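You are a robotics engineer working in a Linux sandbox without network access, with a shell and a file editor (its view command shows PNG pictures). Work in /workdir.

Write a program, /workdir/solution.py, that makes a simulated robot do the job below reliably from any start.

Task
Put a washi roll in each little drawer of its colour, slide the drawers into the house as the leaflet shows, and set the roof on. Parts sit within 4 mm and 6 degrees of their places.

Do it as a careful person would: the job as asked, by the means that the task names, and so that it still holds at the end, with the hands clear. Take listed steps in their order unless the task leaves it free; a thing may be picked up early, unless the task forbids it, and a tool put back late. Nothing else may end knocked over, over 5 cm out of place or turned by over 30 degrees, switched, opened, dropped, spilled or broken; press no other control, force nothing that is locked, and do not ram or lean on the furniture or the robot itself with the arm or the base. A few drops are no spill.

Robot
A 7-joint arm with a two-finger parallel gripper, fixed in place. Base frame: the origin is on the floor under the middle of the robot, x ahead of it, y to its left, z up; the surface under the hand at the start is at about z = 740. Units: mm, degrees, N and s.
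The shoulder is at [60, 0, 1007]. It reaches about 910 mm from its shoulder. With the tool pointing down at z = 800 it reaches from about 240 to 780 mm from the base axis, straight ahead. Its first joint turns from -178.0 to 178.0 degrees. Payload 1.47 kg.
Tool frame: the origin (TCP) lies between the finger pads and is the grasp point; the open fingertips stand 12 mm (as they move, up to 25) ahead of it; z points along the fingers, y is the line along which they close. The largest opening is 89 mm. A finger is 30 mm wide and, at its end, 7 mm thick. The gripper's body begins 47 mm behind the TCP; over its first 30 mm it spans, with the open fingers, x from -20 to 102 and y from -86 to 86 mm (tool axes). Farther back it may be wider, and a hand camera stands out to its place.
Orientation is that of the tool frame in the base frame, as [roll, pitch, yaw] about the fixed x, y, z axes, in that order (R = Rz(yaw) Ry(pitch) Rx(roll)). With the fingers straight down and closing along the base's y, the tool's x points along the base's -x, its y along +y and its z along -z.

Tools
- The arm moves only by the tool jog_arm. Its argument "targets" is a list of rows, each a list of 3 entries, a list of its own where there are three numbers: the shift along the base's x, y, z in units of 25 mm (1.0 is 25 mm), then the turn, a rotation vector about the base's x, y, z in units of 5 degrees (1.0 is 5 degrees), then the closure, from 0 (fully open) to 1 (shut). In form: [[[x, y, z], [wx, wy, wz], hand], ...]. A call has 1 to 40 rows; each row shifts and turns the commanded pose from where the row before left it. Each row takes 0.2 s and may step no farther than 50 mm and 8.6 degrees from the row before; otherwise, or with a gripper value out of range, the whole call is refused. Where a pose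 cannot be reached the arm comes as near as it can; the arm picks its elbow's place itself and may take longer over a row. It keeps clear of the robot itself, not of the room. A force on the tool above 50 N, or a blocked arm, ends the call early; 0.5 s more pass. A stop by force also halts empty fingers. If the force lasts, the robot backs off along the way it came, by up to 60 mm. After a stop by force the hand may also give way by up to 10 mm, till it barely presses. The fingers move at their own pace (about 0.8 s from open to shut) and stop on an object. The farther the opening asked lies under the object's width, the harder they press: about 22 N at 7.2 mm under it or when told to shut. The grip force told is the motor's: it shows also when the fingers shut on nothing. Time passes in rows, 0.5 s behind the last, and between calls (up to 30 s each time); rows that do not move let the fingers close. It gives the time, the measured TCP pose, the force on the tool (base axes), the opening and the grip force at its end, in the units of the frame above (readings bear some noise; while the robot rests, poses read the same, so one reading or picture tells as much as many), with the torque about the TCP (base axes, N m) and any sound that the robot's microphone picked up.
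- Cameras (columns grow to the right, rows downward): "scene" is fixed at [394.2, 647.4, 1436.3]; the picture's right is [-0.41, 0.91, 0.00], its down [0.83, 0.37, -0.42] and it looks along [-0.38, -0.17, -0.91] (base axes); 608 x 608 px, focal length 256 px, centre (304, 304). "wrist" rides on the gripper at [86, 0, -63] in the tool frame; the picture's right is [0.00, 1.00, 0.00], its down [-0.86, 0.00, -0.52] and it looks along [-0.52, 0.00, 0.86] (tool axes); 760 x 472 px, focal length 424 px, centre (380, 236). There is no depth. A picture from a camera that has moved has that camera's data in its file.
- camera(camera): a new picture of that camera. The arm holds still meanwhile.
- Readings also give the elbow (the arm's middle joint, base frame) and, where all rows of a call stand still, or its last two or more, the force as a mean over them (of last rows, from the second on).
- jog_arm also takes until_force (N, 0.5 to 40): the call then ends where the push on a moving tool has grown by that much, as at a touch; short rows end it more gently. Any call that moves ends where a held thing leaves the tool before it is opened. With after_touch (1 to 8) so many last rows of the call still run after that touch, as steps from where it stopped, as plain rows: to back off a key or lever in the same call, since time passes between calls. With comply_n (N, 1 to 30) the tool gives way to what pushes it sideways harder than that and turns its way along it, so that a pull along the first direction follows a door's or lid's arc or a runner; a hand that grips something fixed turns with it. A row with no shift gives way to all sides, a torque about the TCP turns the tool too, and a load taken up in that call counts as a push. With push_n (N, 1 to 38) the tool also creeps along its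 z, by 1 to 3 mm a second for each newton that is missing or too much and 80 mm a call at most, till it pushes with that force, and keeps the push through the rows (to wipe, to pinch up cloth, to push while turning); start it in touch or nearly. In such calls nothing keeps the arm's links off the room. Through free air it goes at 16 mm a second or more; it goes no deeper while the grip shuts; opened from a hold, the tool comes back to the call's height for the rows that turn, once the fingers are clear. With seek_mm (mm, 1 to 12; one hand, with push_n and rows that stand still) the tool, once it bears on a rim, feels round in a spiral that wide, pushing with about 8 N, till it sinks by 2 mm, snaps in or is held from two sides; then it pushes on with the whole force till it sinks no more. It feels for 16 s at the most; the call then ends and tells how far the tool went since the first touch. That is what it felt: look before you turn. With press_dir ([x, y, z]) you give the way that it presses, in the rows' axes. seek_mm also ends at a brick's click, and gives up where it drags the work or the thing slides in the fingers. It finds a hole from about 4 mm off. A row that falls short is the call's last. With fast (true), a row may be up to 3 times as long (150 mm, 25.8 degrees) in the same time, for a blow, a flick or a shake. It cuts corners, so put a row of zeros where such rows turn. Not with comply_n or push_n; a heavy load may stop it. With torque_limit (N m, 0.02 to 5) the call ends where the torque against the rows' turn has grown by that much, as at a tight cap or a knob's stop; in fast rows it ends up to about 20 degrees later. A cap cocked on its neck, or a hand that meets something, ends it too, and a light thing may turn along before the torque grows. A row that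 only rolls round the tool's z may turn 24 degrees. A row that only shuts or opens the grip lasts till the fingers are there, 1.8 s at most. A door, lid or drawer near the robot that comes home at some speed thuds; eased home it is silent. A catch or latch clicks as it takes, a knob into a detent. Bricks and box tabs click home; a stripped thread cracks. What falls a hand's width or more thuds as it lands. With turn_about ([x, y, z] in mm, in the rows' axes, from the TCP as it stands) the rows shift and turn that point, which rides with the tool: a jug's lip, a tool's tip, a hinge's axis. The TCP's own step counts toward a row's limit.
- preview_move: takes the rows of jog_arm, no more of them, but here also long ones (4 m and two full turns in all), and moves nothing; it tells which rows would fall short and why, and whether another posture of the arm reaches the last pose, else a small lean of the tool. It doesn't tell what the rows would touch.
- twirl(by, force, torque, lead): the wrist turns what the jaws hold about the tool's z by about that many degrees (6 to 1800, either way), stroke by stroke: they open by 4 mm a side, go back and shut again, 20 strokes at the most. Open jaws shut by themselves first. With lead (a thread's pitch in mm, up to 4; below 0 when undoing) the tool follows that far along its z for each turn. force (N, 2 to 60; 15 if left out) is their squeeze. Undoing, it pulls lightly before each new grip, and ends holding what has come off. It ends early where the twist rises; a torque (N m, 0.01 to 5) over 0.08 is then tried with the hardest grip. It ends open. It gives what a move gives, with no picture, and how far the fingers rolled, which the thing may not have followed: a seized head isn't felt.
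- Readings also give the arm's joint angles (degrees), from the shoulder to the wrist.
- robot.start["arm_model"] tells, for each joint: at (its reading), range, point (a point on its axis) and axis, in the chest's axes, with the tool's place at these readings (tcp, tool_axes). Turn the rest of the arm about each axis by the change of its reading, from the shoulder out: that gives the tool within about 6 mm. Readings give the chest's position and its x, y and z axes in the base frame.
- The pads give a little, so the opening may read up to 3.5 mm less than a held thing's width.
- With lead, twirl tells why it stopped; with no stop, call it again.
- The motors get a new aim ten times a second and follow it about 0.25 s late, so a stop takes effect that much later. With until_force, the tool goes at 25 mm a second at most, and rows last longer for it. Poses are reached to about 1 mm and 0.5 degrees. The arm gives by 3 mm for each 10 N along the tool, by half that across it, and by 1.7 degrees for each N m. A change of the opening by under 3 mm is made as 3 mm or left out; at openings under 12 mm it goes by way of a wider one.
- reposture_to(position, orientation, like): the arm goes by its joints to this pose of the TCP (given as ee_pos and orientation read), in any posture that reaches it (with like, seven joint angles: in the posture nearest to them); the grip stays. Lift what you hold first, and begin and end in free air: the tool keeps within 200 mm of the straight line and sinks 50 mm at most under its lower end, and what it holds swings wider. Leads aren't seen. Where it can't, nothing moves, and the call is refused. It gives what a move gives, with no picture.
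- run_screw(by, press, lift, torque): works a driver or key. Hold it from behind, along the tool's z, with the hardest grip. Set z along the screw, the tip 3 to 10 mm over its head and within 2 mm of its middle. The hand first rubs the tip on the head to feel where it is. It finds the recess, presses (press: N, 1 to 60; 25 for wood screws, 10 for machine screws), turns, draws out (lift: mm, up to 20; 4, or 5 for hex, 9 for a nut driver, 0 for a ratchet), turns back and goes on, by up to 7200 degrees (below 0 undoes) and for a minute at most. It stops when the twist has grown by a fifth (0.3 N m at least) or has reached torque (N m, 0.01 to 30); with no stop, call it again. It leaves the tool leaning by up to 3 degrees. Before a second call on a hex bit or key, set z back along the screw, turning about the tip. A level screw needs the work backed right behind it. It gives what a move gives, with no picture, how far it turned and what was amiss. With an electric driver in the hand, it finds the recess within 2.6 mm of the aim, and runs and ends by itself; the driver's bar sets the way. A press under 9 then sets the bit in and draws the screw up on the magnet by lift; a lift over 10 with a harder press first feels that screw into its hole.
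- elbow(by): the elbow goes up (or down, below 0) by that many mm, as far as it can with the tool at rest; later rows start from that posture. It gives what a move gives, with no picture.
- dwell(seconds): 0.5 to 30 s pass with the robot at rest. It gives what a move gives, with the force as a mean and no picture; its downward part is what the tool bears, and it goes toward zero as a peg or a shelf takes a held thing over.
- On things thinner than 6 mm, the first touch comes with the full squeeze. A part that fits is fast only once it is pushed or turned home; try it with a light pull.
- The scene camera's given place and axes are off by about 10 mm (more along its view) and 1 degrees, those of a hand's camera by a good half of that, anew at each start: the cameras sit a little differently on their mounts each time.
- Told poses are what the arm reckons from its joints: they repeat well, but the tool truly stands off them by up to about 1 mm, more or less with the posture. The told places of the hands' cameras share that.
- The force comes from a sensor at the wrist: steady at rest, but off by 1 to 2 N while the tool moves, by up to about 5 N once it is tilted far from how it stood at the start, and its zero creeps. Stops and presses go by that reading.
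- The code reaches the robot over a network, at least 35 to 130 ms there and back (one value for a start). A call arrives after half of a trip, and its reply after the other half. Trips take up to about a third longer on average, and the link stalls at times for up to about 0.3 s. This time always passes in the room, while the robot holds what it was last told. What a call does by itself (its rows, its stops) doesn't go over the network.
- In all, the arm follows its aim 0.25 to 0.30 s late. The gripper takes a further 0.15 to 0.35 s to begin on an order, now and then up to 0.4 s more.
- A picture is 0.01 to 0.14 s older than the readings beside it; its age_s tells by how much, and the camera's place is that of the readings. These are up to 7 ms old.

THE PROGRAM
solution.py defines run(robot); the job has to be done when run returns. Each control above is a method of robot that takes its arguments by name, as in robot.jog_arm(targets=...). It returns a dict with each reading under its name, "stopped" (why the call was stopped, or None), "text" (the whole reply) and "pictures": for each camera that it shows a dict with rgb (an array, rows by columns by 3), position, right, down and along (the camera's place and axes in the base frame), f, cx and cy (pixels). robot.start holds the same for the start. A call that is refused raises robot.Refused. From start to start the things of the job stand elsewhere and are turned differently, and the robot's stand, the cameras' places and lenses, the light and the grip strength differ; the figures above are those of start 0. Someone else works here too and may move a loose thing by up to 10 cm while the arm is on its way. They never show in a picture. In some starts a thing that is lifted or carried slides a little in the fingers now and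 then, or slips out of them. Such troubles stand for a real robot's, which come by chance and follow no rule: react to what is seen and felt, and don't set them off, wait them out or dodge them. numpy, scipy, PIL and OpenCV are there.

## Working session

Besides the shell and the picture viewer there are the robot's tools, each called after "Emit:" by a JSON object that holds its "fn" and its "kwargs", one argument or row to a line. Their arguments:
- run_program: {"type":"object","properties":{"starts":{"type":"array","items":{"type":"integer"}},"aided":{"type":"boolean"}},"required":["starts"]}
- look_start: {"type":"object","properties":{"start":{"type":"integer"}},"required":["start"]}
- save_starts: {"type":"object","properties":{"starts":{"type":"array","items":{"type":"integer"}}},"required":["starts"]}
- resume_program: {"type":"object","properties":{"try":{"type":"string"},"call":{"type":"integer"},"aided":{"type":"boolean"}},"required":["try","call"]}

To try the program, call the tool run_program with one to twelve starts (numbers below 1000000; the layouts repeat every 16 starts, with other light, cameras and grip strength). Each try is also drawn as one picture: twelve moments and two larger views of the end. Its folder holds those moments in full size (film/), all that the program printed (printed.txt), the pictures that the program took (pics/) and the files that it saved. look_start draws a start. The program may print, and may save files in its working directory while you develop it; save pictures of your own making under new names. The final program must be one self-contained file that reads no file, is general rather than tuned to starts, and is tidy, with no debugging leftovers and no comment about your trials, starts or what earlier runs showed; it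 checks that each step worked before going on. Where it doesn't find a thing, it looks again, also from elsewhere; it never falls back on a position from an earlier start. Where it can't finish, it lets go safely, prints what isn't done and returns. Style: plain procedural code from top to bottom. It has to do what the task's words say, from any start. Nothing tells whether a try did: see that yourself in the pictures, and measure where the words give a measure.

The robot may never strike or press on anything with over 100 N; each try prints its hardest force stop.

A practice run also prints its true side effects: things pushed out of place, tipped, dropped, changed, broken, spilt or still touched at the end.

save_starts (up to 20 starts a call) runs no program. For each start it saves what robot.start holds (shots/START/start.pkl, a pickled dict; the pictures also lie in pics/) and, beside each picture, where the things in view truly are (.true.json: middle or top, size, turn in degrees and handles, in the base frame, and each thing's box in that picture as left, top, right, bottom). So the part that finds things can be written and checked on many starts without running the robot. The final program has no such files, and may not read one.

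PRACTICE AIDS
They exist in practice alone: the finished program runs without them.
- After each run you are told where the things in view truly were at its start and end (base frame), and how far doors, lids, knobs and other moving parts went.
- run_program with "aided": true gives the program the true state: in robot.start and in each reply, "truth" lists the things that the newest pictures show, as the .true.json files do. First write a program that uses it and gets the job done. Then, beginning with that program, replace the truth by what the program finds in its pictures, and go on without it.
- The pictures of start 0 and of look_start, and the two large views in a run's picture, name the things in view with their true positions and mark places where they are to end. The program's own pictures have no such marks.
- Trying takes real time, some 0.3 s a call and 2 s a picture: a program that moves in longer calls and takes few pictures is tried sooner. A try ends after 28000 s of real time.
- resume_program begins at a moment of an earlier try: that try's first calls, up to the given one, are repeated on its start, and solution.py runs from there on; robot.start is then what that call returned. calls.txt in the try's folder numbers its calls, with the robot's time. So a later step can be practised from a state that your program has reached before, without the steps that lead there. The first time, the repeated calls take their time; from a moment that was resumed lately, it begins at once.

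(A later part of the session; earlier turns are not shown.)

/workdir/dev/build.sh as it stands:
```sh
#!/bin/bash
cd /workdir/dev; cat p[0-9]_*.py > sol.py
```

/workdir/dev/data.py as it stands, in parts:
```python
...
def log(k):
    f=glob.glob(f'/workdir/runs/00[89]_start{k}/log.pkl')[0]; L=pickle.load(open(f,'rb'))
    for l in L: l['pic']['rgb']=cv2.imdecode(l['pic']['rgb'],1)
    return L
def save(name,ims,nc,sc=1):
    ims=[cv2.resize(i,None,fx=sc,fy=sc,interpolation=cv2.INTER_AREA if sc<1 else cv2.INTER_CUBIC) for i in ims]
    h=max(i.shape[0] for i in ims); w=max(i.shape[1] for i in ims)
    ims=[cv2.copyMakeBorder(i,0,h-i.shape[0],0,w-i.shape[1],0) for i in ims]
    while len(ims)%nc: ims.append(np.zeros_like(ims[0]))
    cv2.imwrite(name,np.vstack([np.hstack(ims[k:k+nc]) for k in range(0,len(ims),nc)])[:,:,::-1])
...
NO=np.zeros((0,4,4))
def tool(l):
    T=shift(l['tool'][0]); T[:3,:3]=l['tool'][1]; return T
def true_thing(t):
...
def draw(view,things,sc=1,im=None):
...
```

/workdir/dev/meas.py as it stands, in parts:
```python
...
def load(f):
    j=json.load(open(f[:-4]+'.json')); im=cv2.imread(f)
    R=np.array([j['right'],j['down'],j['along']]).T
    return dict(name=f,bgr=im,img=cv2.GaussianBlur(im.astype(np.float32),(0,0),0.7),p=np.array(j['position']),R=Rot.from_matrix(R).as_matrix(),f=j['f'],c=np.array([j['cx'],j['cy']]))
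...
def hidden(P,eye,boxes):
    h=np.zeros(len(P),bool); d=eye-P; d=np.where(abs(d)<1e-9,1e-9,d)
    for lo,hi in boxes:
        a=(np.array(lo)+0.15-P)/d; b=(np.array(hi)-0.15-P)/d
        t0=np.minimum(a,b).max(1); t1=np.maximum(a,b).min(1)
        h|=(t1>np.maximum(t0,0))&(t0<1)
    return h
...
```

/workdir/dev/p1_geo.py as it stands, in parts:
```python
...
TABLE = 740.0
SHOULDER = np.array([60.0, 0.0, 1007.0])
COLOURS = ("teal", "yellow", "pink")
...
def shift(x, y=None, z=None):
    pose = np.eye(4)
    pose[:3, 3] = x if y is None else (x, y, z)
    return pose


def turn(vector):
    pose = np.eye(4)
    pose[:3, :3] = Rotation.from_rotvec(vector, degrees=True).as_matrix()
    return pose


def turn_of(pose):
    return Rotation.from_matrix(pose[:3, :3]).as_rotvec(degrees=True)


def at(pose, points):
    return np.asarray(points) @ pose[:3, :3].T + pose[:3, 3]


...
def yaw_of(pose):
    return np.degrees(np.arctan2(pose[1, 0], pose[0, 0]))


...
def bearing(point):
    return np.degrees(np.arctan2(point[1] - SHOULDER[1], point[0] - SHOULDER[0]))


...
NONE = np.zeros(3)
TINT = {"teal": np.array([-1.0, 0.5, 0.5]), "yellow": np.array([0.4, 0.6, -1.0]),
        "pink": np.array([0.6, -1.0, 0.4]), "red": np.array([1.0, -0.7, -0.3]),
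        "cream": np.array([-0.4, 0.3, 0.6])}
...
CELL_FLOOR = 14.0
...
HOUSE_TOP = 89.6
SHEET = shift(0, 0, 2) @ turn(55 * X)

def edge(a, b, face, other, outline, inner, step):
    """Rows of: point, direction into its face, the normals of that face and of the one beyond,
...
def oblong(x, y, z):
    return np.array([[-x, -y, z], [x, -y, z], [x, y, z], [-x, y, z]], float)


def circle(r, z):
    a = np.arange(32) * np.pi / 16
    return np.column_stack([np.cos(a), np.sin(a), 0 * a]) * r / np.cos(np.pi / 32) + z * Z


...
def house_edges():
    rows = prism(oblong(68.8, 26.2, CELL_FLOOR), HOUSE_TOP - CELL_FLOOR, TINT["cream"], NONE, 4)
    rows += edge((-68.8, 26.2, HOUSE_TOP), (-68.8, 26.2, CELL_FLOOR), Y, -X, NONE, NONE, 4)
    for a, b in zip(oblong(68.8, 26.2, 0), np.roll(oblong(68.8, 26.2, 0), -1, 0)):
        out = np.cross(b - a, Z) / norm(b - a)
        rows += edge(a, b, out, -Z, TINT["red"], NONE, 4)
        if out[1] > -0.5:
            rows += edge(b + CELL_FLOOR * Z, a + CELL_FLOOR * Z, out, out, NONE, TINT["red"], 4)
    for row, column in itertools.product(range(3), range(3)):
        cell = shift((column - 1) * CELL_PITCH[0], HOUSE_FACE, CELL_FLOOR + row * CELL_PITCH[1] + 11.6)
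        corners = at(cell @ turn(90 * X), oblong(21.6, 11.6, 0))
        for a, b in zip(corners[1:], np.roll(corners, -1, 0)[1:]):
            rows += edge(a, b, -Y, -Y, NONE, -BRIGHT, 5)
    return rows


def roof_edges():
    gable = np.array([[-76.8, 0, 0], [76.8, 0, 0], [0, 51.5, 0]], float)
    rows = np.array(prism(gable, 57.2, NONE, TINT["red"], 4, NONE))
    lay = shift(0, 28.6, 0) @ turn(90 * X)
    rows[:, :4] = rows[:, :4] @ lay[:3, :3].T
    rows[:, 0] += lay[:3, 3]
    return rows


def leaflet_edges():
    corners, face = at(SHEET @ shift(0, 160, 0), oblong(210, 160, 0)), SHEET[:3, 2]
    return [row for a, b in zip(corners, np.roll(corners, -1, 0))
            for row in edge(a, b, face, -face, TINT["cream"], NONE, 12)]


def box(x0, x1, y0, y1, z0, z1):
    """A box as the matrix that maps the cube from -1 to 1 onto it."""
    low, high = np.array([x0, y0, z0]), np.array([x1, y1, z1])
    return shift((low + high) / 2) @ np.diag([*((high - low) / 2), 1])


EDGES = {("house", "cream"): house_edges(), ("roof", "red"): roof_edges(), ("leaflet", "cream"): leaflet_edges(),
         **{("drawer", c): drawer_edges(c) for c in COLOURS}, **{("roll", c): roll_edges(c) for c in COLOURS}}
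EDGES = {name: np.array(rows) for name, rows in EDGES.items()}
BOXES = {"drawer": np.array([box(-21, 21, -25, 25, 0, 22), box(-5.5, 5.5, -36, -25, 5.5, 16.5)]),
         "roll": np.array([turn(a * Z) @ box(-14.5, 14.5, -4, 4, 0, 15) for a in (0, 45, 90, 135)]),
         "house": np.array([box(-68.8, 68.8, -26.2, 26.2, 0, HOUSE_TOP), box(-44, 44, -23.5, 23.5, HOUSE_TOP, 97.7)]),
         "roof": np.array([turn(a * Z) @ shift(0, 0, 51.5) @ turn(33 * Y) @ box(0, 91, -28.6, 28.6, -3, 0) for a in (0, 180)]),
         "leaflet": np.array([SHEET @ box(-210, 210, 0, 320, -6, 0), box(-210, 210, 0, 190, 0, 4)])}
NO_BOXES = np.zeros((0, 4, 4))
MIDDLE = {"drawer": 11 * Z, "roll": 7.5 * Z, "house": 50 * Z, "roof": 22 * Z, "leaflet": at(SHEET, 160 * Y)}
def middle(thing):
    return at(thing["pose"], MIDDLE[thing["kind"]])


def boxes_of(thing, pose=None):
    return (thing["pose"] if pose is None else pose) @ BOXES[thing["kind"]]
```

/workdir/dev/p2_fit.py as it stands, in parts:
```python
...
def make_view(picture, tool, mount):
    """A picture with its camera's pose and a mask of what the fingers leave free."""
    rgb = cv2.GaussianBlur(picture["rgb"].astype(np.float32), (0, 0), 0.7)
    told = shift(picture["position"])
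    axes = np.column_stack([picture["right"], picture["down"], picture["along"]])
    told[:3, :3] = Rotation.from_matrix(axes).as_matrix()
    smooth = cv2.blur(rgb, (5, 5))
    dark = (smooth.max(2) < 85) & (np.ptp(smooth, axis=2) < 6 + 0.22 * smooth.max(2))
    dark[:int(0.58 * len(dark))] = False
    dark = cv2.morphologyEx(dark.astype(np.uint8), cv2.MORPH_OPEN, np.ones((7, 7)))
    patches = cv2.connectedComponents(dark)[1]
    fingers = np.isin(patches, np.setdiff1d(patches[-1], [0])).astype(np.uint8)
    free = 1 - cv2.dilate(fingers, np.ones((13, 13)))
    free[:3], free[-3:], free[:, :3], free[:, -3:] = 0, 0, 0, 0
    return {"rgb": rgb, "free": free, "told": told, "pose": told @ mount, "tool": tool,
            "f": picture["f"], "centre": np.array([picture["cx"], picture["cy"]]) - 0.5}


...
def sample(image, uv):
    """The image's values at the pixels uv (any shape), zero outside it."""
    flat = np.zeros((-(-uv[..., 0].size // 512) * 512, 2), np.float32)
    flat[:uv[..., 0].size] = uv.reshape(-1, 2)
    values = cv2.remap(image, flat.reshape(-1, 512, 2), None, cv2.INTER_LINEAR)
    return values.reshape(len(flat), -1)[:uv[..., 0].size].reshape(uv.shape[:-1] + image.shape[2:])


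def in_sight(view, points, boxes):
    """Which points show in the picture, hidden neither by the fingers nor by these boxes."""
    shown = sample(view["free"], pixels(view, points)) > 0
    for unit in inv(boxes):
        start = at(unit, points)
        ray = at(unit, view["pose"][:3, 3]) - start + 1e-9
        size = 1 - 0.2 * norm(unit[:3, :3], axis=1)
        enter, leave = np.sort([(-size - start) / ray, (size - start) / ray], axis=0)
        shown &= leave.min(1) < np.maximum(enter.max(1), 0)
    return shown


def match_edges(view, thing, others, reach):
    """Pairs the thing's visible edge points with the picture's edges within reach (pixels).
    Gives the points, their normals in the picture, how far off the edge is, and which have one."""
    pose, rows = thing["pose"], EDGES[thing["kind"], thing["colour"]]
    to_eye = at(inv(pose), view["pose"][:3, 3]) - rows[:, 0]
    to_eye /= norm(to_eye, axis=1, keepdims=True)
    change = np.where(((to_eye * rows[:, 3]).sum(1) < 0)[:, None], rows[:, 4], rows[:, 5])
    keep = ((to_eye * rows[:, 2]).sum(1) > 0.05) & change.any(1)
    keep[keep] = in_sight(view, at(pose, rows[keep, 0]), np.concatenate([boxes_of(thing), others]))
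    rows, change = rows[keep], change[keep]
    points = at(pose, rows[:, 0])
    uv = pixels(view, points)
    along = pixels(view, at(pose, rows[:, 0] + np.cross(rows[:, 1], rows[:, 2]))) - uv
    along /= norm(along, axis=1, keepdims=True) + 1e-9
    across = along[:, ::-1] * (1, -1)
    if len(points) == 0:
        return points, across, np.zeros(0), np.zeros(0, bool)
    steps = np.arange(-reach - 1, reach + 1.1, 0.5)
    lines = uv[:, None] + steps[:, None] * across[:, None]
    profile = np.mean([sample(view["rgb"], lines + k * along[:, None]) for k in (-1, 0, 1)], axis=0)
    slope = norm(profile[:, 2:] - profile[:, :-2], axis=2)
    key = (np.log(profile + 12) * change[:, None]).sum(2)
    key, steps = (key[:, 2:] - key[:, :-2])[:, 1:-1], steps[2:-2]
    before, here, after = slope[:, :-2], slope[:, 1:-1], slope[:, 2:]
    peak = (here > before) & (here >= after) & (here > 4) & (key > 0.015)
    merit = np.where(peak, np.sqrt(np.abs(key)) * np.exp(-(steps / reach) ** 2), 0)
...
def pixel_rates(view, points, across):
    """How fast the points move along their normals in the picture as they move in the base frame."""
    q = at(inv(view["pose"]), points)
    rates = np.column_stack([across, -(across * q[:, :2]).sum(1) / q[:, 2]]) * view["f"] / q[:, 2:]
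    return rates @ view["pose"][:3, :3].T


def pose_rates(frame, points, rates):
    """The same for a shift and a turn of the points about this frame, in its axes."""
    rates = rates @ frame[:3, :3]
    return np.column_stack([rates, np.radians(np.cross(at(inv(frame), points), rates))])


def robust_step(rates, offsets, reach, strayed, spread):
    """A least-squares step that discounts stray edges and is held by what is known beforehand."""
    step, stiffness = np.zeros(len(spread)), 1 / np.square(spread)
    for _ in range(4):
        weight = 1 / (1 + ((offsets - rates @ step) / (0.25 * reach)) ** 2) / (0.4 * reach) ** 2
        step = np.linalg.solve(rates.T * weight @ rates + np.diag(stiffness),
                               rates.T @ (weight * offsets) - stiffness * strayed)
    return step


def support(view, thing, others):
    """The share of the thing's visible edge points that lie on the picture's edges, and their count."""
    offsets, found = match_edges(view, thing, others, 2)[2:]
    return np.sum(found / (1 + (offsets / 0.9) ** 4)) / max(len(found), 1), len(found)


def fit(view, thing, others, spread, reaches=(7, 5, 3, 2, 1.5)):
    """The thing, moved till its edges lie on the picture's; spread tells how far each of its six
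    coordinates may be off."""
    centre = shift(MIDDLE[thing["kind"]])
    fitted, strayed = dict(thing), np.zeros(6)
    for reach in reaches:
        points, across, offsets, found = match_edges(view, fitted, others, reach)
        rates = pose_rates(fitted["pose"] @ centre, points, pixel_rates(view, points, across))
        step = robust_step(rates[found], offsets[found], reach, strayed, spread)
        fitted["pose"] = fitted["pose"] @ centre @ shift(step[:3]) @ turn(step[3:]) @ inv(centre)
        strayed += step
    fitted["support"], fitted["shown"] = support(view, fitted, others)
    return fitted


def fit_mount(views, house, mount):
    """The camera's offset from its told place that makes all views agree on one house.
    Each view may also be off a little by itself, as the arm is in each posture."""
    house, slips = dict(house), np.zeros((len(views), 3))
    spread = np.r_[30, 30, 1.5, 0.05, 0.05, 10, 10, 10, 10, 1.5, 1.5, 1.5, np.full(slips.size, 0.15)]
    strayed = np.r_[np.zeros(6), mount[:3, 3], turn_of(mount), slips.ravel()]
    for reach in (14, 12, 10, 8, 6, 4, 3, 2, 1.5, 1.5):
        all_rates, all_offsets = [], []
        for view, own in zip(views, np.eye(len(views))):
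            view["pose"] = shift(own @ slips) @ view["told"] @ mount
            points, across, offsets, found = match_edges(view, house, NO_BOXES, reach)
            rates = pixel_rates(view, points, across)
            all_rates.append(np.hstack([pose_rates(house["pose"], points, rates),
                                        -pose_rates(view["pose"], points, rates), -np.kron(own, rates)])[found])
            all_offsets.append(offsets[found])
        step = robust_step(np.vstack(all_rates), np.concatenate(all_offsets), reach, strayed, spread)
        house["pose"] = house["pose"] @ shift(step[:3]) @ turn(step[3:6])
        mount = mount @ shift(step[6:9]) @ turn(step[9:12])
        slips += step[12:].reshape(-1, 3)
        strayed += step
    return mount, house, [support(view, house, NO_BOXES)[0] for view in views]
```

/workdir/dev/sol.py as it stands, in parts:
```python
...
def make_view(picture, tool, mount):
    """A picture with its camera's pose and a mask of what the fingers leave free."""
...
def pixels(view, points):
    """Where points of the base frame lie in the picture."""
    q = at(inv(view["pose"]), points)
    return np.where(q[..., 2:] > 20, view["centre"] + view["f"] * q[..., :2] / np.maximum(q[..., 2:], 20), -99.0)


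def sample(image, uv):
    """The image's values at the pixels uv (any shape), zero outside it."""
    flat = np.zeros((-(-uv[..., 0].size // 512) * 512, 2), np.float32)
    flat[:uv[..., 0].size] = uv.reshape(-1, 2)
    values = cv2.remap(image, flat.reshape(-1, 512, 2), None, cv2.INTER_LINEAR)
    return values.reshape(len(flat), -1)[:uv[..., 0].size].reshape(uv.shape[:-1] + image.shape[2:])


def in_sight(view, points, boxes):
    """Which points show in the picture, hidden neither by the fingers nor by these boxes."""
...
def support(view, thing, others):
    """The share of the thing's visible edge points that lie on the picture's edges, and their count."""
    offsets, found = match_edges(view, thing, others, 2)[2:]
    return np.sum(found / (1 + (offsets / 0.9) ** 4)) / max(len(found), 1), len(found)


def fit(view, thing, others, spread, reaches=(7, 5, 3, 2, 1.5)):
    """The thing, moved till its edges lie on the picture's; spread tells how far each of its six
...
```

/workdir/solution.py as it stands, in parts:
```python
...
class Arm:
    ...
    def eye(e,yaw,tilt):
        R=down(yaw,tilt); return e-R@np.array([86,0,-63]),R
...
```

View /workdir/dev/t.png

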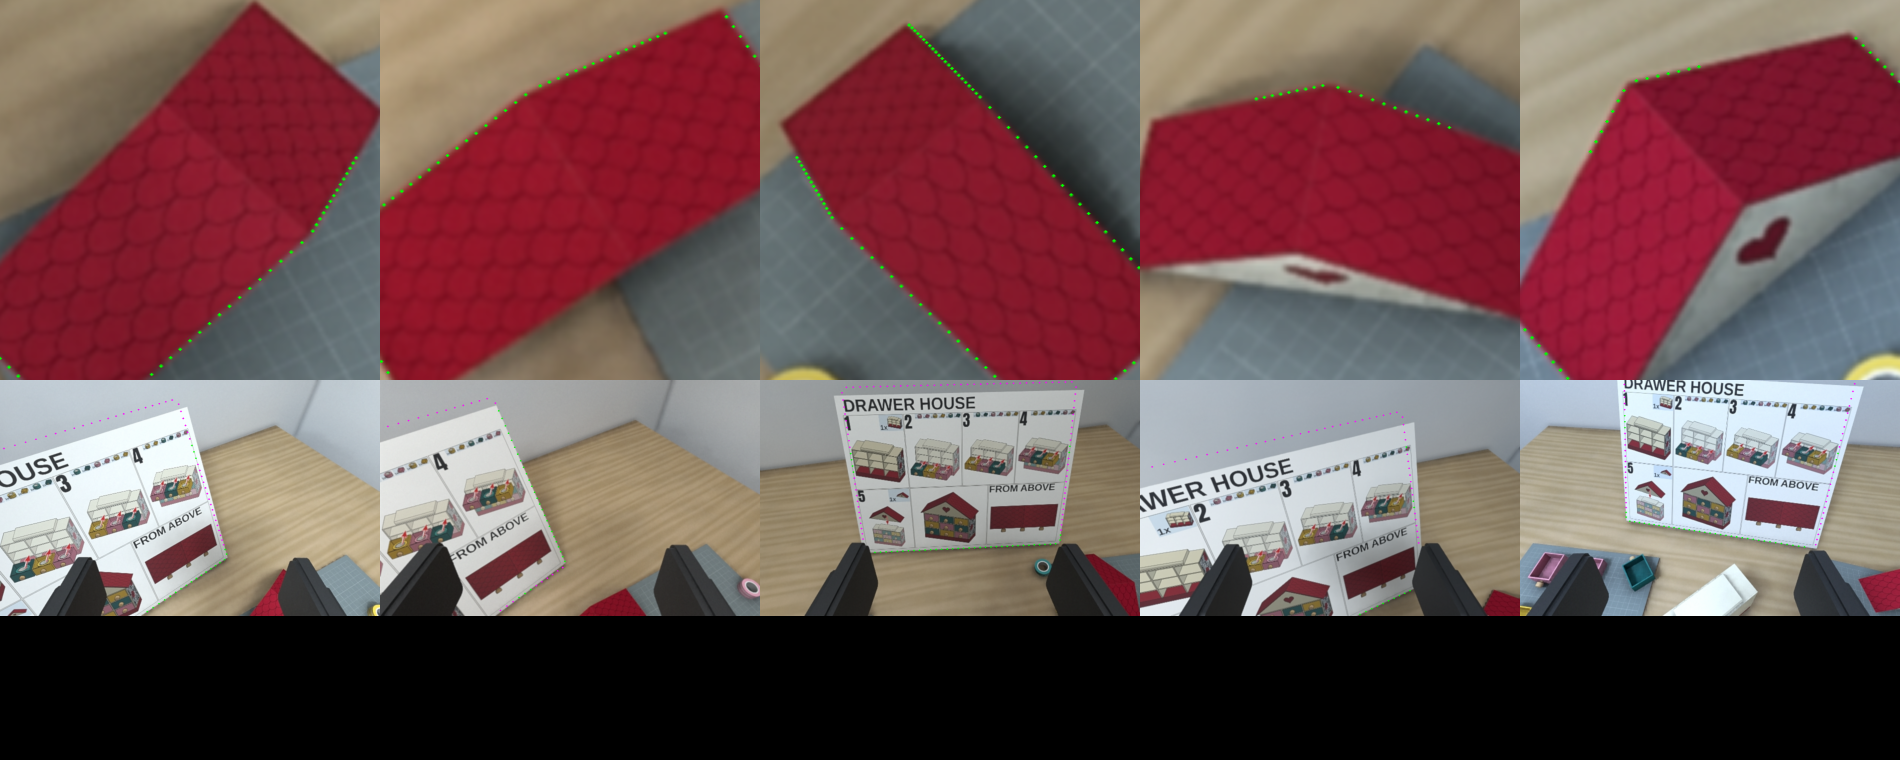

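```bash
cd /workdir/dev; python - <<'EOF'
s=open('p1_geo.py').read()
s=s.replace('SHEET = shift(0, 0, 2) @ turn(55 * X)','SHEET = shift(0, 0, 3) @ turn(62 * X)')
s=s.replace('shift(0, 160, 0), oblong(210, 160, 0)','shift(0, 148.5, 0), oblong(210, 148.5, 0)').replace('box(-210, 210, 0, 320, -6, 0)','box(-210, 210, 0, 297, -6, 0)').replace('160 * Y','148 * Y')
s=s.replace('''"roof": np.array([turn(a * Z) @ shift(0, 0, 51.5) @ turn(33 * Y) @ box(0, 91, -28.6, 28.6, -3, 0) for a in (0, 180)]),''',
'''"roof": np.array([turn(a * Z) @ shift(0, 0, 51.5) @ turn(33.85 * Y) @ box(0, 92, -28.6, 28.6, -4, -0.5)
                           for a in (0, 180)] + [box(-36, 36, -28.6, 28.6, 0, 26)]),''')
i=s.index('def roof_edges'); j=s.index('def leaflet_edges')
s=s[:i]+'''def roof_edges():
    rows = []
    for end in (np.eye(4), turn(180 * Z)):
        eave, far_eave, far_ridge, ridge = at(end, [[76.8, -28.6, 0], [76.8, 28.6, 0], [0, 28.6, 51.5], [0, -28.6, 51.5]])
        slope, back_slope, gable = at(end, [[0.557, 0, 0.83], [-0.557, 0, 0.83], -Y])
        for a, b, other, inner in ((eave, far_eave, -Z, NONE), (far_eave, far_ridge, -gable, TINT["red"]),
                                   (far_ridge, ridge, back_slope, NONE), (ridge, eave, gable, TINT["red"])):
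            rows += edge(a, b, slope, other, TINT["red"], inner, 4)
    return rows


'''+s[j:]
s=s.replace('''    rows += edge((-68.8, 26.2, HOUSE_TOP), (-68.8, 26.2, CELL_FLOOR), Y, -X, NONE, NONE, 4)\n''','')
open('p1_geo.py','w').write(s)
EOF
./build.sh; cat > t5.py <<'EOF'
from data import *
from sol import *
M=pickle.load(open('mounts.pkl','rb')); ims=[]
for k in (20,21,26,27,31):
    L=log(k); T={t['name']:true_thing(t) for l in L for t in l['truth']}
    V=[make_view(l['pic'],tool(l),M[k]) for l in L if l['tag'] in('survey','leaflet')]
    r=T['card roof']; v=max(V,key=lambda v:support(v,r,NO)[1]); f=fit(v,r,NO,np.array([3,3,.5,.5,.5,3])); print(np.round(middle(f)-middle(r),1),f['support'],f['shown'])
    V=[make_view(l['pic'],tool(l),M[k]) for l in L if l['tag'] in('leaflet',)]
    r=T['drawer house leaflet']; f=fit(V[0],r,NO,np.array([5,5,2,3,.1,3]),(12,10,7,5,3,2)); print(np.round(inv(r['pose'])@f['pose'],1)[:3,3],np.round(turn_of(inv(r['pose'])@f['pose']),1),f['support'])
    if k in(26,31):
        U,W=np.meshgrid(np.arange(-215,215,.5),np.arange(300,-3,-.5)); im=sample(V[0]['rgb'],pixels(V[0],at(f['pose']@SHEET,np.stack([U,W,0*U],-1)))).clip(0,255).astype(np.uint8); ims.append(im)
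save('t.png',ims,2)
EOF
python t5.py
cat > t6.py <<'EOF'
from data import *
from sol import *
M=pickle.load(open('mounts.pkl','rb'))
np.set_printoptions(linewidth=200,suppress=True)
def ch(c): c=np.log(c+12); return [c[0]-c[1],c[2]-c[1],np.exp(c[1])-12]
for k in range(16,32):
    L=log(k); A={}
    for l in L:
        if l['tag']!='survey': continue
        v=make_view(l['pic'],tool(l),M[k]); add=lambda n,P:[A.setdefault(n,[]).append(c) for c in sample(v['rgb'],pixels(v,P))[in_sight(v,P,NO)]]
        A.setdefault('fing',[]).append(np.median(v['rgb'][400:468,3:-3][v['free'][400:468,3:-3]==0],0))
        for t in l['truth']:
            t=true_thing(t)
            if not t or t['tilt']: continue
            if t['kind']=='roll': add('R'+t['colour'][0],at(t['pose'],circle(12.8,15)))
            if t['kind']=='drawer': add('D'+t['colour'][0],at(t['pose'],circle(10,22)))
            if t['kind']=='house': add('H',at(t['pose'],circle(18,97))); add('wood',at(t['pose'],circle(115,0)))
    print(k,' '.join('%s %4.2f %4.2f %3d'%(n,*ch(np.median(A[n],0))) for n in('fing','wood','H','Rt','Ry','Rp','Dt','Dy','Dp') if n in A))
EOF
python t6.py
```

```text
[-1.6 -0.7 -0.1] 0.994512783652313 120
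[-0.7 -2.7  6.3] [-2.1 -0.  -0.2] 0.9999500851354713
[ 0.3 -2.  -0.1] 0.7856208218336403 120
[-1.8 -2.   6.4] [-2.  -0.  -0.2] 0.9999129725984234
[-1.2  0.1 -0.9] 0.9556157716516885 120
[ 0.1 -3.8  7.1] [-3.2  0.1  0.3] 0.8022917394684668
[-1.1  1.5 -1.1] 0.970387270546853 120
[-4.1 -1.3  4.9] [-2.1  0.  -0.2] 0.9987565733828828
[ 0.8 -0.9 -0.3] 0.9983432968608343 120
[ 0.8 -0.2  2. ] [-2.   0.   0.2] 0.8292683044648734
16 fing 0.05 -0.05  35 wood 0.14 -0.23 137 H 0.03 -0.09 200 Rt -0.66 -0.03 127 Ry 0.13 -0.77 171 Rp 0.28 0.06 136 Dt -0.74 -0.00  75 Dy 0.19 -0.99 122 Dp 0.41 0.11  95
17 fing 0.04 -0.04  46 wood 0.11 -0.19 172 H 0.00 -0.05 248 Rt -0.63 -0.00 165 Ry 0.09 -0.64 220 Rp 0.27 0.09 176 Dt -0.74 0.03  84 Dy 0.18 -0.94 143 Dp 0.39 0.15 117
18 fing 0.00 -0.03  43 wood 0.12 -0.22 152 H 0.02 -0.08 243 Rt -0.64 -0.01 151 Ry 0.11 -0.63 189 Rp 0.26 0.09 162 Dt -0.76 0.03  82 Dy 0.18 -0.92 117 Dp 0.39 0.14 108
19 fing -0.03 -0.00  43 wood 0.08 -0.17 148 H -0.03 -0.06 217 Rt -0.59 0.02 141 Ry 0.06 -0.66 198 Rp 0.19 0.09 142 Dt -0.83 0.04  85 Dy 0.13 -0.93 131 Dp 0.34 0.16 109
20 fing -0.01 -0.02  44 wood 0.09 -0.19 167 H -0.02 -0.05 250 Rt -0.69 0.03 143 Ry 0.08 -0.68 178 Rp 0.23 0.12 145 Dt -0.77 0.05  69 Dy 0.14 -0.85 137 Dp 0.35 0.17  98
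21 fing 0.03 -0.04  34 wood 0.11 -0.21 143 H 0.01 -0.07 209 Rt -0.63 -0.01 133 Ry 0.11 -0.68 199 Rp 0.27 0.09 160 Dt -0.73 0.03  65 Dy 0.18 -0.88 104 Dp 0.39 0.14  78
22 fing -0.01 -0.02  42 wood 0.10 -0.18 152 H -0.00 -0.06 221 Ry 0.10 -0.69 175 Rp 0.25 0.11 161 Dt -0.81 0.04  80 Dy 0.16 -0.93 145 Dp 0.37 0.15 112
23 fing 0.06 -0.08  46 wood 0.17 -0.26 150 H 0.05 -0.11 235 Rt -0.54 -0.04 145 Ry 0.17 -0.63 175 Rp 0.32 0.05 149 Dy 0.24 -0.97 117 Dp 0.43 0.10 120
24 fing -0.03 -0.01  53 wood 0.08 -0.17 183 H -0.03 -0.01 254 Rt -0.72 0.01 177 Ry 0.04 -0.69 224 Rp 0.20 0.11 194 Dt -0.75 0.03  78 Dy 0.12 -0.94 148 Dp 0.33 0.15 125
25 fing 0.07 -0.07  51 wood 0.17 -0.23 175 H 0.02 -0.08 249 Rt -0.59 -0.03 164 Ry 0.14 -0.66 213 Rp 0.29 0.06 177 Dt -0.63 0.00  80 Dy 0.23 -0.98 153 Dp 0.43 0.11 121
26 fing 0.02 -0.04  42 wood 0.10 -0.19 154 H -0.01 -0.04 229 Rt -0.67 0.01 147 Ry 0.08 -0.65 180 Rp 0.25 0.11 158 Dt -0.76 0.03  72 Dy 0.16 -0.90 131 Dp 0.36 0.15 105
27 fing -0.02 0.01  39 wood 0.09 -0.14 156 H -0.02 -0.03 223 Rt -0.64 0.04 117 Ry 0.08 -0.53 157 Rp 0.24 0.13 132 Dt -0.75 0.07  74 Dy 0.14 -0.88 124 Dp 0.34 0.18  98
28 fing -0.02 -0.02  51 wood 0.09 -0.18 183 H -0.00 -0.03 254 Rt -0.73 0.01 178 Ry 0.09 -0.74 228 Rp 0.23 0.11 193 Dt -0.83 0.04  93 Dy 0.13 -0.87 167 Dp 0.34 0.16 140
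29 fing 0.04 -0.12  47 wood 0.14 -0.27 160 H 0.03 -0.14 245 Rt -0.53 -0.06 155 Ry 0.12 -0.71 201 Rp 0.29 0.03 151 Dt -0.76 -0.04  74 Dy 0.19 -0.98 147 Dp 0.41 0.09 124
30 fing 0.01 -0.06  50 wood 0.11 -0.24 162 H 0.01 -0.11 236 Rt -0.61 -0.03 144 Ry 0.10 -0.74 205 Rp 0.25 0.07 174 Dt -0.68 -0.00  81 Dy 0.17 -0.96 141 Dp 0.38 0.12 117
31 fing -0.06 0.04  46 wood 0.04 -0.11 170 H -0.05 0.00 254 Rt -0.76 0.09 162 Ry 0.05 -0.62 209 Rp 0.18 0.18 184 Dt -0.82 0.12  79 Dy 0.10 -0.81 140 Dp 0.32 0.24 107
```

View /workdir/dev/t.png

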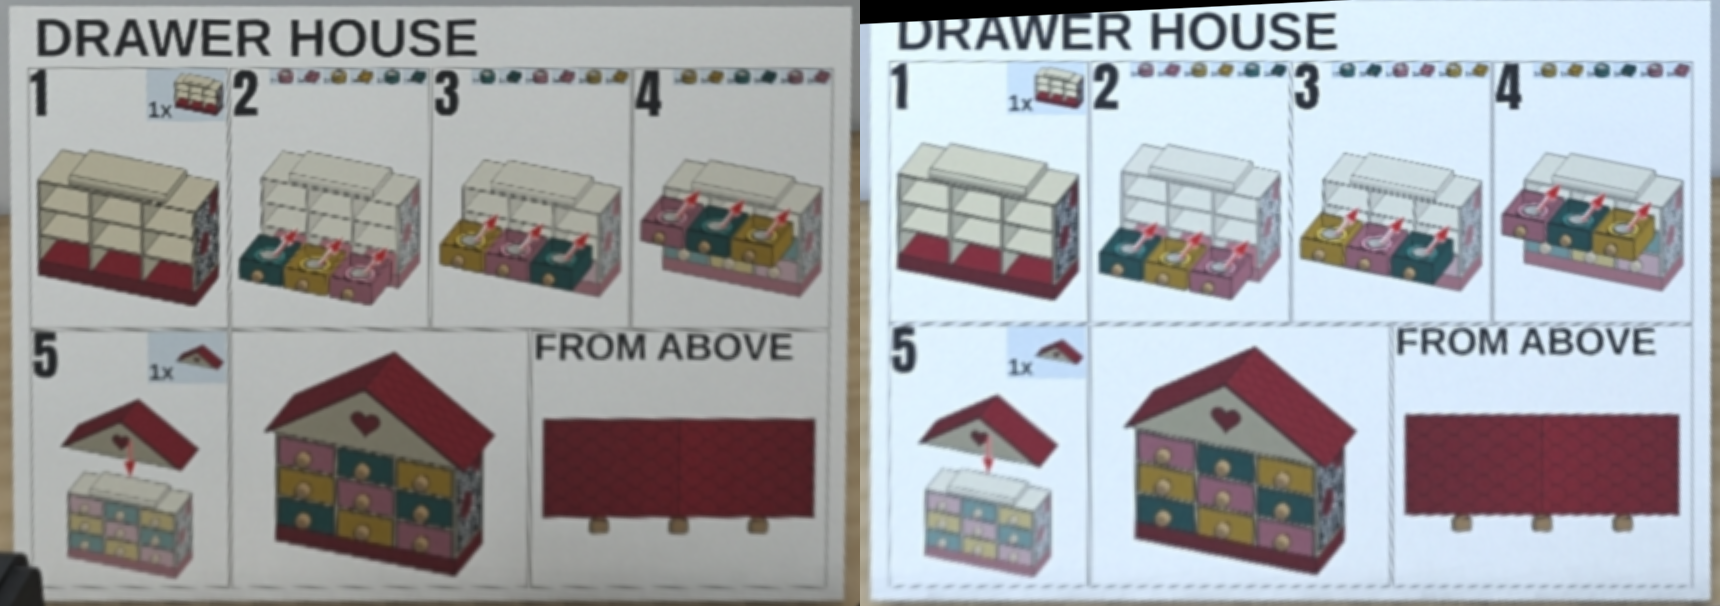

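```bash
cd /workdir/dev; python - <<'EOF'
s=open('p1_geo.py').read()
s=s.replace('SHEET = shift(0, 0, 3) @ turn(62 * X)','SHEET = shift(0, 0, 7) @ turn(60 * X)')
s=s.replace('box(-210, 210, 0, 297, -6, 0), box(-210, 210, 0, 190, 0, 4)','box(-210, 210, 0, 297, -6, 0), box(-210, 210, 0, 195, 0, 4)')
open('p1_geo.py','w').write(s)
s=open('p2_fit.py').read()
s=s.replace('''    return {"rgb": rgb, "free": free,''','''    return {"rgb": rgb, "log": np.log(rgb + 12), "free": free,''')
s=s.replace('''def match_edges(view, thing, others, reach):''','''def facing_edges(view, thing):
    """The thing's edge points on faces that the camera sees, and the colour change due at each."""
    rows = EDGES[thing["kind"], thing["colour"]]
    to_eye = at(inv(thing["pose"]), view["pose"][:3, 3]) - rows[:, 0]
    to_eye /= norm(to_eye, axis=1, keepdims=True)
    change = np.where(((to_eye * rows[:, 3]).sum(1) < 0)[:, None], rows[:, 4], rows[:, 5])
    keep = ((to_eye * rows[:, 2]).sum(1) > 0.05) & change.any(1)
    return rows[keep], change[keep]


def match_edges(view, thing, others, reach):''')
i=s.index('    pose, rows = thing["pose"], EDGES'); j=s.index('    points = at(pose, rows[:, 0])')
s=s[:i]+'''    pose = thing["pose"]
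    rows, change = facing_edges(view, thing)
    keep = in_sight(view, at(pose, rows[:, 0]), np.concatenate([boxes_of(thing), others]))
    rows, change = rows[keep], change[keep]
'''+s[j:]
i=s.index('def support'); j=s.index('def fit(')
s=s[:i]+'''def support(view, thing, others):
    """The share of the thing's visible edge points that lie on the picture's edges, and the share
    of its edge points that are visible."""
    offsets, found = match_edges(view, thing, others, 2)[2:]
    return (np.sum(found / (1 + (offsets / 0.9) ** 4)) / max(len(found), 1),
            len(found) / max(len(facing_edges(view, thing)[0]), 1))


'''+s[j:]
s=s.replace('''    centre = shift(MIDDLE[thing["kind"]])
    fitted, strayed = dict(thing), np.zeros(6)''','''    centre = shift(MIDDLE[thing["kind"]])
    fitted, strayed = dict(thing), np.zeros(6)''')
s=s.replace('''    shown = sample(view["free"], pixels(view, points)) > 0
''','''    shown = sample(view["free"], pixels(view, points)) > 0
    if not shown.any():
        return shown
''')
i=s.index('def fit_mount')
s=s[:i]+'''def fit_mount(views, houses, mount):
    """The camera's offset from its told place that makes all views agree on one house.
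    Each view may also be off a little by itself, as the arm is in each posture; the largest such
    slip is given too. houses holds the house as fitted in each view alone."""
    house = dict(houses[-1], pose=shift(*middle(houses[-1])[:2], TABLE) @ turn(yaw_of(houses[-1]["pose"]) * Z))
    slips = np.array([middle(house) - at(view["told"] @ mount @ inv(view["pose"]), middle(seen))
                      for view, seen in zip(views, houses)])
    spread = np.r_[30, 30, 1.5, 0.05, 0.05, 10, 10, 10, 10, 1.5, 1.5, 1.5, np.full(slips.size, 0.15)]
    strayed = np.r_[np.zeros(6), mount[:3, 3], turn_of(mount), slips.ravel()]
    for reach in (6, 5, 4, 3, 2, 1.5, 1.5):
        all_rates, all_offsets = [], []
        for view, own in zip(views, np.eye(len(views))):
            view = dict(view, pose=shift(own @ slips) @ view["told"] @ mount)
            points, across, offsets, found = match_edges(view, house, NO_BOXES, reach)
            rates = pixel_rates(view, points, across)
            all_rates.append(np.hstack([pose_rates(house["pose"], points, rates),
                                        -pose_rates(view["pose"], points, rates), -np.kron(own, rates)])[found])
            all_offsets.append(offsets[found])
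        step = robust_step(np.vstack(all_rates), np.concatenate(all_offsets), 1.5, strayed, spread, reach)
        house["pose"] = house["pose"] @ shift(step[:3]) @ turn(step[3:6])
        mount = mount @ shift(step[6:9]) @ turn(step[9:12])
        slips += step[12:].reshape(-1, 3)
        strayed += step
    agreed = [support(dict(view, pose=shift(slip) @ view["told"] @ mount), house, NO_BOXES)[0]
              for view, slip in zip(views, slips)]
    return mount, house["pose"], agreed, norm(slips, axis=1).max()


'''
s=s.replace('''def robust_step(rates, offsets, reach, strayed, spread):''','''def robust_step(rates, offsets, blur, strayed, spread, reach):''').replace('/ (0.4 * reach) ** 2','/ (0.4 * blur) ** 2').replace('offsets[found], reach, strayed, spread)','offsets[found], reach, strayed, spread, reach)')
open('p2_fit.py','w').write(s)
EOF
cat > p3_find.py <<'EOF'
# ---------------------------------------------------------------- finding the parts

SEARCH = {"roll": (3, [0]), "drawer": (4, range(0, 180, 12)), "roof": (6, range(0, 180, 8)),
          "house": (7, range(0, 180, 9)), "leaflet": (16, range(-130, -49, 5))}
SPREAD = {"roll": (3, 3, 2, 8, 8, 0.01), "drawer": (3, 3, 2, 4, 4, 5), "roof": (4, 4, 2, 2, 2, 4),
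          "house": (4, 4, 0.6, 0.1, 0.1, 3), "leaflet": (10, 10, 3, 0.3, 0.3, 3)}


def coloured(view, colour):
    """A mask of the pixels that have this colour."""
    red, blue = (view["log"][..., k] - view["log"][..., 1] for k in (0, 2))
    if colour == "teal":
        return red < -0.35
    if colour == "yellow":
        return (blue < -0.45) & (red < 0.5)
    if colour == "pink":
        return (red + blue > 0.2) & (red < 0.7)
    if colour == "red":
        return red > 0.7
    return (blue > -0.2) & (np.abs(red) < 0.12) & (view["rgb"][..., 2] > 140)


def boxes_but(things, *left_out):
    return np.concatenate([NO_BOXES] + [boxes_of(t) for t in things
                                        if t["pose"] is not None and all(t is not other for other in left_out)])


def outline_scores(view, thing, places, yaws, margin):
    """How well the thing's outline stands out when it is set upright at each place and yaw."""
    rows = EDGES[thing["kind"], thing["colour"]]
    rows = rows[rows[:, 4].any(1)][::2]
    outward = rows[:, 2] + rows[:, 3] - 0.5 * rows[:, 1]
    outward *= margin / norm(outward, axis=1, keepdims=True)
    scores = []
    for yaw in yaws:
        spin = turn(yaw * Z)
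        points, face, beyond, out = (at(spin, v) for v in (rows[:, 0], rows[:, 2], rows[:, 3], outward))
        eye = view["pose"][:3, 3] - places
        outline = (eye @ face.T > (points * face).sum(1)) & (eye @ beyond.T < (points * beyond).sum(1))
        which, row = np.nonzero(outline)
        inside, outside = (pixels(view, places[which] + points[row] + k * out[row]) for k in (-1, 1))
        shown = sample(view["free"], inside) * sample(view["free"], outside)
        contrast = ((sample(view["log"], inside) - sample(view["log"], outside)) * rows[row, 4]).sum(1)
        scores.append(np.bincount(which, shown * np.clip(contrast / 0.22 - 0.15, 0, 1), len(places))
                      / np.bincount(which, shown + 0.25, len(places)).clip(1))
    return np.array(scores)


def places_to_try(view, thing, others, step):
    """Places on the table where the picture has the thing's colour and no known thing hides it."""
    eye, level = view["pose"][:3, 3], TABLE + (0 if thing["kind"] in ("house", "leaflet") else 5)
    span = np.arange(-560, 561, step)
    places = np.array(np.meshgrid(eye[0] + span, eye[1] + span, level)).reshape(3, -1).T
    places = places[np.abs(norm(places[:, :2] - SHOULDER[:2], axis=1) - 550) < 400]
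    probes = places + {"roll": 12, "drawer": 15, "roof": 35, "house": 95, "leaflet": 20}[thing["kind"]] * Z
    mask = coloured(view, thing["colour"]).astype(np.float32)
    width, share = {"roll": (25, 0.02), "drawer": (15, 0.3), "leaflet": (41, 0.05)}.get(thing["kind"], (21, 0.8))
    keep = sample(cv2.blur(mask, (width, width)), pixels(view, probes)) > share
    if thing["kind"] == "roll":
        ring = probes[:, None] + circle(12, 0)[::4]
        keep = sample(mask, pixels(view, ring)).mean(1) > 0.45
    return places[keep][in_sight(view, probes[keep], others)]


def best_fit(view, thing, others, spread=None):
    """A fit from the thing's pose and, where that fits poorly, from leaning poses near it."""
    spread = spread or SPREAD[thing["kind"]]
    best = fit(view, thing, others, spread)
    lean = {"roll": 18, "drawer": 10}.get(thing["kind"])
    if lean and best["support"] < 0.85 and best["shown"] > 0.3:
        top = shift(2 * MIDDLE[thing["kind"]])
        upright = shift(at(best["pose"], top[:3, 3])) @ turn(yaw_of(best["pose"]) * Z)
        for axis in (X, Y, -X, -Y):
            trial = fit(view, dict(thing, pose=upright @ turn(lean * axis) @ inv(top)), others, spread)
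            best = trial if trial["support"] > best["support"] + 0.03 else best
    return best


def search(view, thing, others, spread=None):
    """The best place for such a thing in the picture, or None."""
    step, yaws = SEARCH[thing["kind"]]
    yaws = np.array(yaws) + (bearing(view["pose"][:3, 3]) if thing["kind"] == "leaflet" else 0)
    places = places_to_try(view, thing, others, step)
    if len(places) == 0:
        return None
    scores = outline_scores(view, thing, places, yaws, 0.8 * step)
    for _ in range(3):
        yaw, place = np.unravel_index(scores.argmax(), scores.shape)
        if scores[yaw, place] < 0.3:
            return None
        near = places[place] + np.array(list(itertools.product(range(-3, 4), range(-3, 4), [0]))) * step / 3
        finer = yaws[yaw] + np.ptp(yaws) / len(yaws) * np.linspace(-1, 1, 7)
        k, n = np.unravel_index(outline_scores(view, thing, near, finer, 0.45 * step).argmax(), (7, 49))
        found = best_fit(view, dict(thing, pose=shift(near[n]) @ turn(finer[k] * Z)), others, spread)
        if found["support"] > 0.65 and found["shown"] > 0.5:
            return found
        scores[:, norm(places - places[place], axis=1) < 5 * step] = 0
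    return None


def knob_contrast(view, pose, others):
    """How much a knob stands out at this end of a drawer, or None if its place is hidden."""
    spots = [at(pose, [[x + dx, y, 13] for dx in (-3, -1, 1, 3) for y in (-34, -32, -30)]) for x in (0, -13, 13)]
    if not in_sight(view, spots[0], np.concatenate([pose @ BOXES["drawer"][:1], others])).all():
        return None
    knob, left, right = (sample(view["rgb"], pixels(view, points)) for points in spots)
    wooden = np.mean((knob[:, 0] > 1.08 * knob[:, 1]) & (knob[:, 1] > 1.1 * knob[:, 2]) & (knob[:, 1] < 2 * knob[:, 2]))
    return wooden * min(norm(knob - side.mean(0), axis=1).mean() for side in (left, right))


def face_knob_forward(view, drawer, others):
    """Weighs up which end has the knob, and turns the drawer's pose round if it is the other."""
    weight = (150 / norm(middle(drawer) - view["pose"][:3, 3])) ** 2
    for sign, end in ((1, np.eye(4)), (-1, turn(180 * Z))):
        contrast = knob_contrast(view, drawer["pose"] @ end, others)
        if contrast is not None:
            drawer["knob"] += sign * weight * (min(contrast, 40) - 14)
    if drawer["knob"] < 0:
        drawer["pose"], drawer["knob"] = drawer["pose"] @ turn(180 * Z), -drawer["knob"]


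def still_there(view, thing, others):
    """Whether the thing's colour shows where it was last seen."""
    kind = thing["kind"]
    probes = at(thing["pose"], circle({"roll": 12.5}.get(kind, 16), {"house": 95}.get(kind, 2 * MIDDLE[kind][2])))
    probes = probes[in_sight(view, probes, others)]
    return len(probes) < 16 or sample(coloured(view, thing["colour"]).astype(np.float32), pixels(view, probes)).mean() > 0.7


def follow(things):
    """Moves the things that are held or lie in others along with what bears them."""
    for thing in things:
        if thing["parent"] is not None:
            thing["pose"] = None if thing["parent"]["pose"] is None else thing["parent"]["pose"] @ thing["seat"]


def update_things(view, things):
    """Checks all loose things that the picture should show, and looks for those that are missing."""
    loose = [t for t in things if t["parent"] is None]
    for thing in loose:
        thing["seen"] = False
        if thing["pose"] is None or thing["kind"] == "leaflet":
            continue
        others = boxes_but(things, thing, *[t for t in things if t["parent"] is thing and t["kind"] == "roll"])
        agreed, shown = support(view, thing, others)
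        distance = norm(middle(thing) - view["pose"][:3, 3])
        if shown < 0.3 or distance > 600:
            continue
        if agreed > 0.6 and (shown < 0.5 or distance > 1.4 * thing["distance"]):
            thing["seen"] = True
            continue
        fitted = best_fit(view, thing, others)
        if fitted["support"] > 0.62 and fitted["shown"] > 0.3:
            thing.update(pose=fitted["pose"], seen=True, distance=distance)
        elif not still_there(view, thing, others) or (shown > 0.6 and distance < 250):
            thing.update(last=thing["pose"], pose=None)
    follow(things)
    for name in dict.fromkeys((t["kind"], t["colour"]) for t in loose if t["kind"] != "leaflet"):
        missing = [t for t in loose if t["pose"] is None and (t["kind"], t["colour"]) == name]
        while missing:
            found = search(view, missing[0], boxes_but(things))
            if found is None or any(t["pose"] is not None and norm(middle(t) - middle(found)) < 22 for t in things):
                break
            thing = missing.pop(np.argmin([1e3 if t["last"] is None else norm(t["last"][:3, 3] - middle(found))
                                           for t in missing]))
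            if thing["last"] is not None and thing["last"][:3, 1] @ found["pose"][:3, 1] < 0:
                found["pose"] = found["pose"] @ turn(180 * Z)
            thing.update(pose=found["pose"], seen=True, knob=0.0, distance=norm(middle(found) - view["pose"][:3, 3]))
            follow(things)
    for thing in loose:
        if thing["seen"] and thing["kind"] == "drawer":
            face_knob_forward(view, thing, boxes_but(things, thing))
    follow(things)


def read_pattern(view, leaflet):
    """The drawers' colours in the leaflet's picture of the finished house, by row from the bottom
    and by column from the left, or None if they don't come out as three of each colour."""
    masks = np.dstack([coloured(view, colour) for colour in COLOURS]).astype(np.float32)
    pattern = {}
    for row, column in itertools.product(range(3), range(3)):
        patch = [[-62 + 29.5 * column + dx, 39 + 14.7 * row - 5.6 * column - 0.19 * dx + dy, 0]
                 for dx in (-10, -8, -6, 6, 8, 10) for dy in (-3, 0, 3)]
        shares = sample(masks, pixels(view, at(leaflet["pose"] @ SHEET, patch))).mean(0)
        pattern[row, column] = COLOURS[shares.argmax()] if shares.max() > 0.4 else None
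    return pattern if all(list(pattern.values()).count(colour) == 3 for colour in COLOURS) else None


def list_things():
    names = [("leaflet", "cream"), ("house", "cream"), ("roof", "red")]
    names += [(kind, colour) for kind in ("drawer", "roll") for colour in COLOURS for _ in range(3)]
    return [{"kind": kind, "colour": colour, "pose": None, "last": None, "parent": None, "seat": None,
             "seen": False, "distance": np.inf, "knob": 0.0} for kind, colour in names]


EOF
./build.sh; cat > t7.py <<'EOF'
from data import *; import time,sys
from sol import *
np.set_printoptions(linewidth=200,suppress=True)
M=pickle.load(open('mounts.pkl','rb')); ims=[]
for k in range(16,32):
    L=log(k); things=list_things(); t0=time.time(); out=[]
    for l in L:
        if l['tag'] not in('survey','leaflet'): continue
        v=make_view(l['pic'],tool(l),np.eye(4))
        f=search(v,things[0],NO); h=search(v,things[1],NO,(15,15,15,1.5,1.5,5))
        H=true_thing(L[0]['truth'][0]) if 0 else [true_thing(t) for x in L[:9] for t in x['truth'] if t['name']=='drawer house'][0]
        out.append(('L%d,%d/%.1f'%(*f['pose'][:2,3],f['shown']) if f else '-')+(' H%d'%norm(middle(h)-middle(H)) if h else ' -'))
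        if f and l['tag']=='leaflet':
            out.append(''.join(c[0] for c in (read_pattern(v,f) or {0:'?'}).values()))
    print(k,' | '.join(out),round(time.time()-t0,1))
EOF
python t7.py
```

```text
Traceback (most recent call last):
  File "/workdir/dev/t7.py", line 10, in <module>
    f=search(v,things[0],NO); h=search(v,things[1],NO,(15,15,15,1.5,1.5,5))
                                ~~~~~~^^^^^^^^^^^^^^^^^^^^^^^^^^^^^^^^^^^^^
  File "/workdir/dev/sol.py", line 438, in search
    places = places_to_try(view, thing, others, step)
  File "/workdir/dev/sol.py", line 417, in places_to_try
    return places[keep][in_sight(view, probes[keep], others)]
                        ~~~~~~~~^^^^^^^^^^^^^^^^^^^^^^^^^^^^
  File "/workdir/dev/sol.py", line 232, in in_sight
    shown = sample(view["free"], pixels(view, points)) > 0
            ~~~~~~^^^^^^^^^^^^^^^^^^^^^^^^^^^^^^^^^^^^
  File "/workdir/dev/sol.py", line 226, in sample
    values = cv2.remap(image, flat.reshape(-1, 512, 2), None, cv2.INTER_LINEAR)
cv2.error: OpenCV(4.12.0) /io/opencv/modules/imgproc/src/imgwarp.cpp:1703: error: (-215:Assertion failed) !_map1.empty() in function 'remap'
```

```bash
cd /workdir/dev; sed -i 's|flat = np.zeros((-(-uv\[..., 0\].size // 512) \* 512, 2), np.float32)|flat = np.zeros(((uv[..., 0].size // 512 + 1) * 512, 2), np.float32)|' p2_fit.py; python - <<'EOF'
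s=open('/workdir/dev/p2_fit.py').read()
s=s.replace('''    if len(points) == 0:
        return points, across, np.zeros(0), np.zeros(0, bool)
''','')
open('/workdir/dev/p2_fit.py','w').write(s)
EOF
./build.sh; python t7.py
```

```text
16 - - | - - | L196,775/0.9 - | ? | - H5 | - - | - - | - - 1.5
17 - - | - - | L173,703/0.9 - | ? | - H13 | - H13 | - H11 | - - 3.8
18 - - | - - | L170,701/0.9 - | ? | L173,697/0.5 H5 | - H4 | - H4 | - - 3.1
19 - - | - - | L171,783/1.0 - | typyptpty | - H9 | - H9 | - H9 | - H10 2.7
20 - H4 | - - | L638,-215/0.5 - | ? | - - | - H5 | - H6 | - - | - - | - - 5.2
21 - H12 | - - | - - | - - | - H14 | - - | - - | - - | - - 2.9
22 - - | - - | L109,706/0.6 - | ? | - H9 | - H10 | - H9 | - - 3.0
23 - - | - - | L187,750/1.0 - | ? | - H6 | - H5 | - H7 | - - 2.4
24 - H13 | - - | L139,676/0.6 - | ? | - H14 | - H15 | - H14 | - - | - - | - H14 5.3
25 - - | - - | L135,723/0.9 - | ? | - H4 | - H3 | - H3 | - H3 2.6
26 - - | - - | L254,719/1.0 - | ? | - H7 | - H8 | - H8 | - - 2.2
27 - - | - - | - - | L631,-142/0.5 - | - H6 | - - | - - | - - | - - 3.8
28 - H6 | - - | L144,661/0.6 - | ? | - H6 | - H6 | - H7 | - - | - - | - H7 5.1
29 - H4 | - - | L248,696/0.9 - | ? | - H5 | - H5 | - H4 | - - 2.2
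30 - H21 | - - | - - | - H17 | L-106,578/0.6 H19 | - H14 | - - 2.5
31 - - | - - | L543,603/0.8 - | typyptpty | - - | - - | - - | - - | - - | - - 4.7
```

```bash
cd /workdir/dev; cat > t5.py <<'EOF'
from data import *
from sol import *
M=pickle.load(open('mounts.pkl','rb')); ims=[]
for k in (26,19):
    L=log(k); v=[make_view(l['pic'],tool(l),M[k]) for l in L if l['tag'] in('leaflet',)][0]; f=search(v,list_things()[0],NO); print(f['support'],f['pose'][2,3])
    U,W=np.meshgrid(np.arange(-100,52,.2),np.arange(100,5.6,-.2)); im=sample(v['rgb'],pixels(v,at(f['pose']@SHEET,np.stack([U,W,0*U],-1)))).clip(0,255).astype(np.uint8)
    for row, column in itertools.product(range(3), range(3)):
        for dx in (-10, -8, -6, 6, 8, 10):
            for dy in (-3, 0, 3): cv2.circle(im,(int((-62 + 29.5 * column + dx+100)*5), int((100-(39 + 14.7 * row - 5.6 * column - 0.19 * dx + dy))*5)),2,(0,255,0),-1)
    ims.append(im)
for k,i in ((31,3),(30,2),(30,4),(21,2)):
    l=log(k)[i]; v=make_view(l['pic'],tool(l),np.eye(4)); im=l['pic']['rgb'].copy(); im[~coloured(v,'cream')]//=2
    f=search(v,list_things()[0],NO); ims.append(draw(v,[f] if f else [],im=im))
save('t.png',ims,2)
EOF
python t5.py
```

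```text
0.7836176024373568 740.8968209312807
0.8033958086012835 741.4653604931493
```

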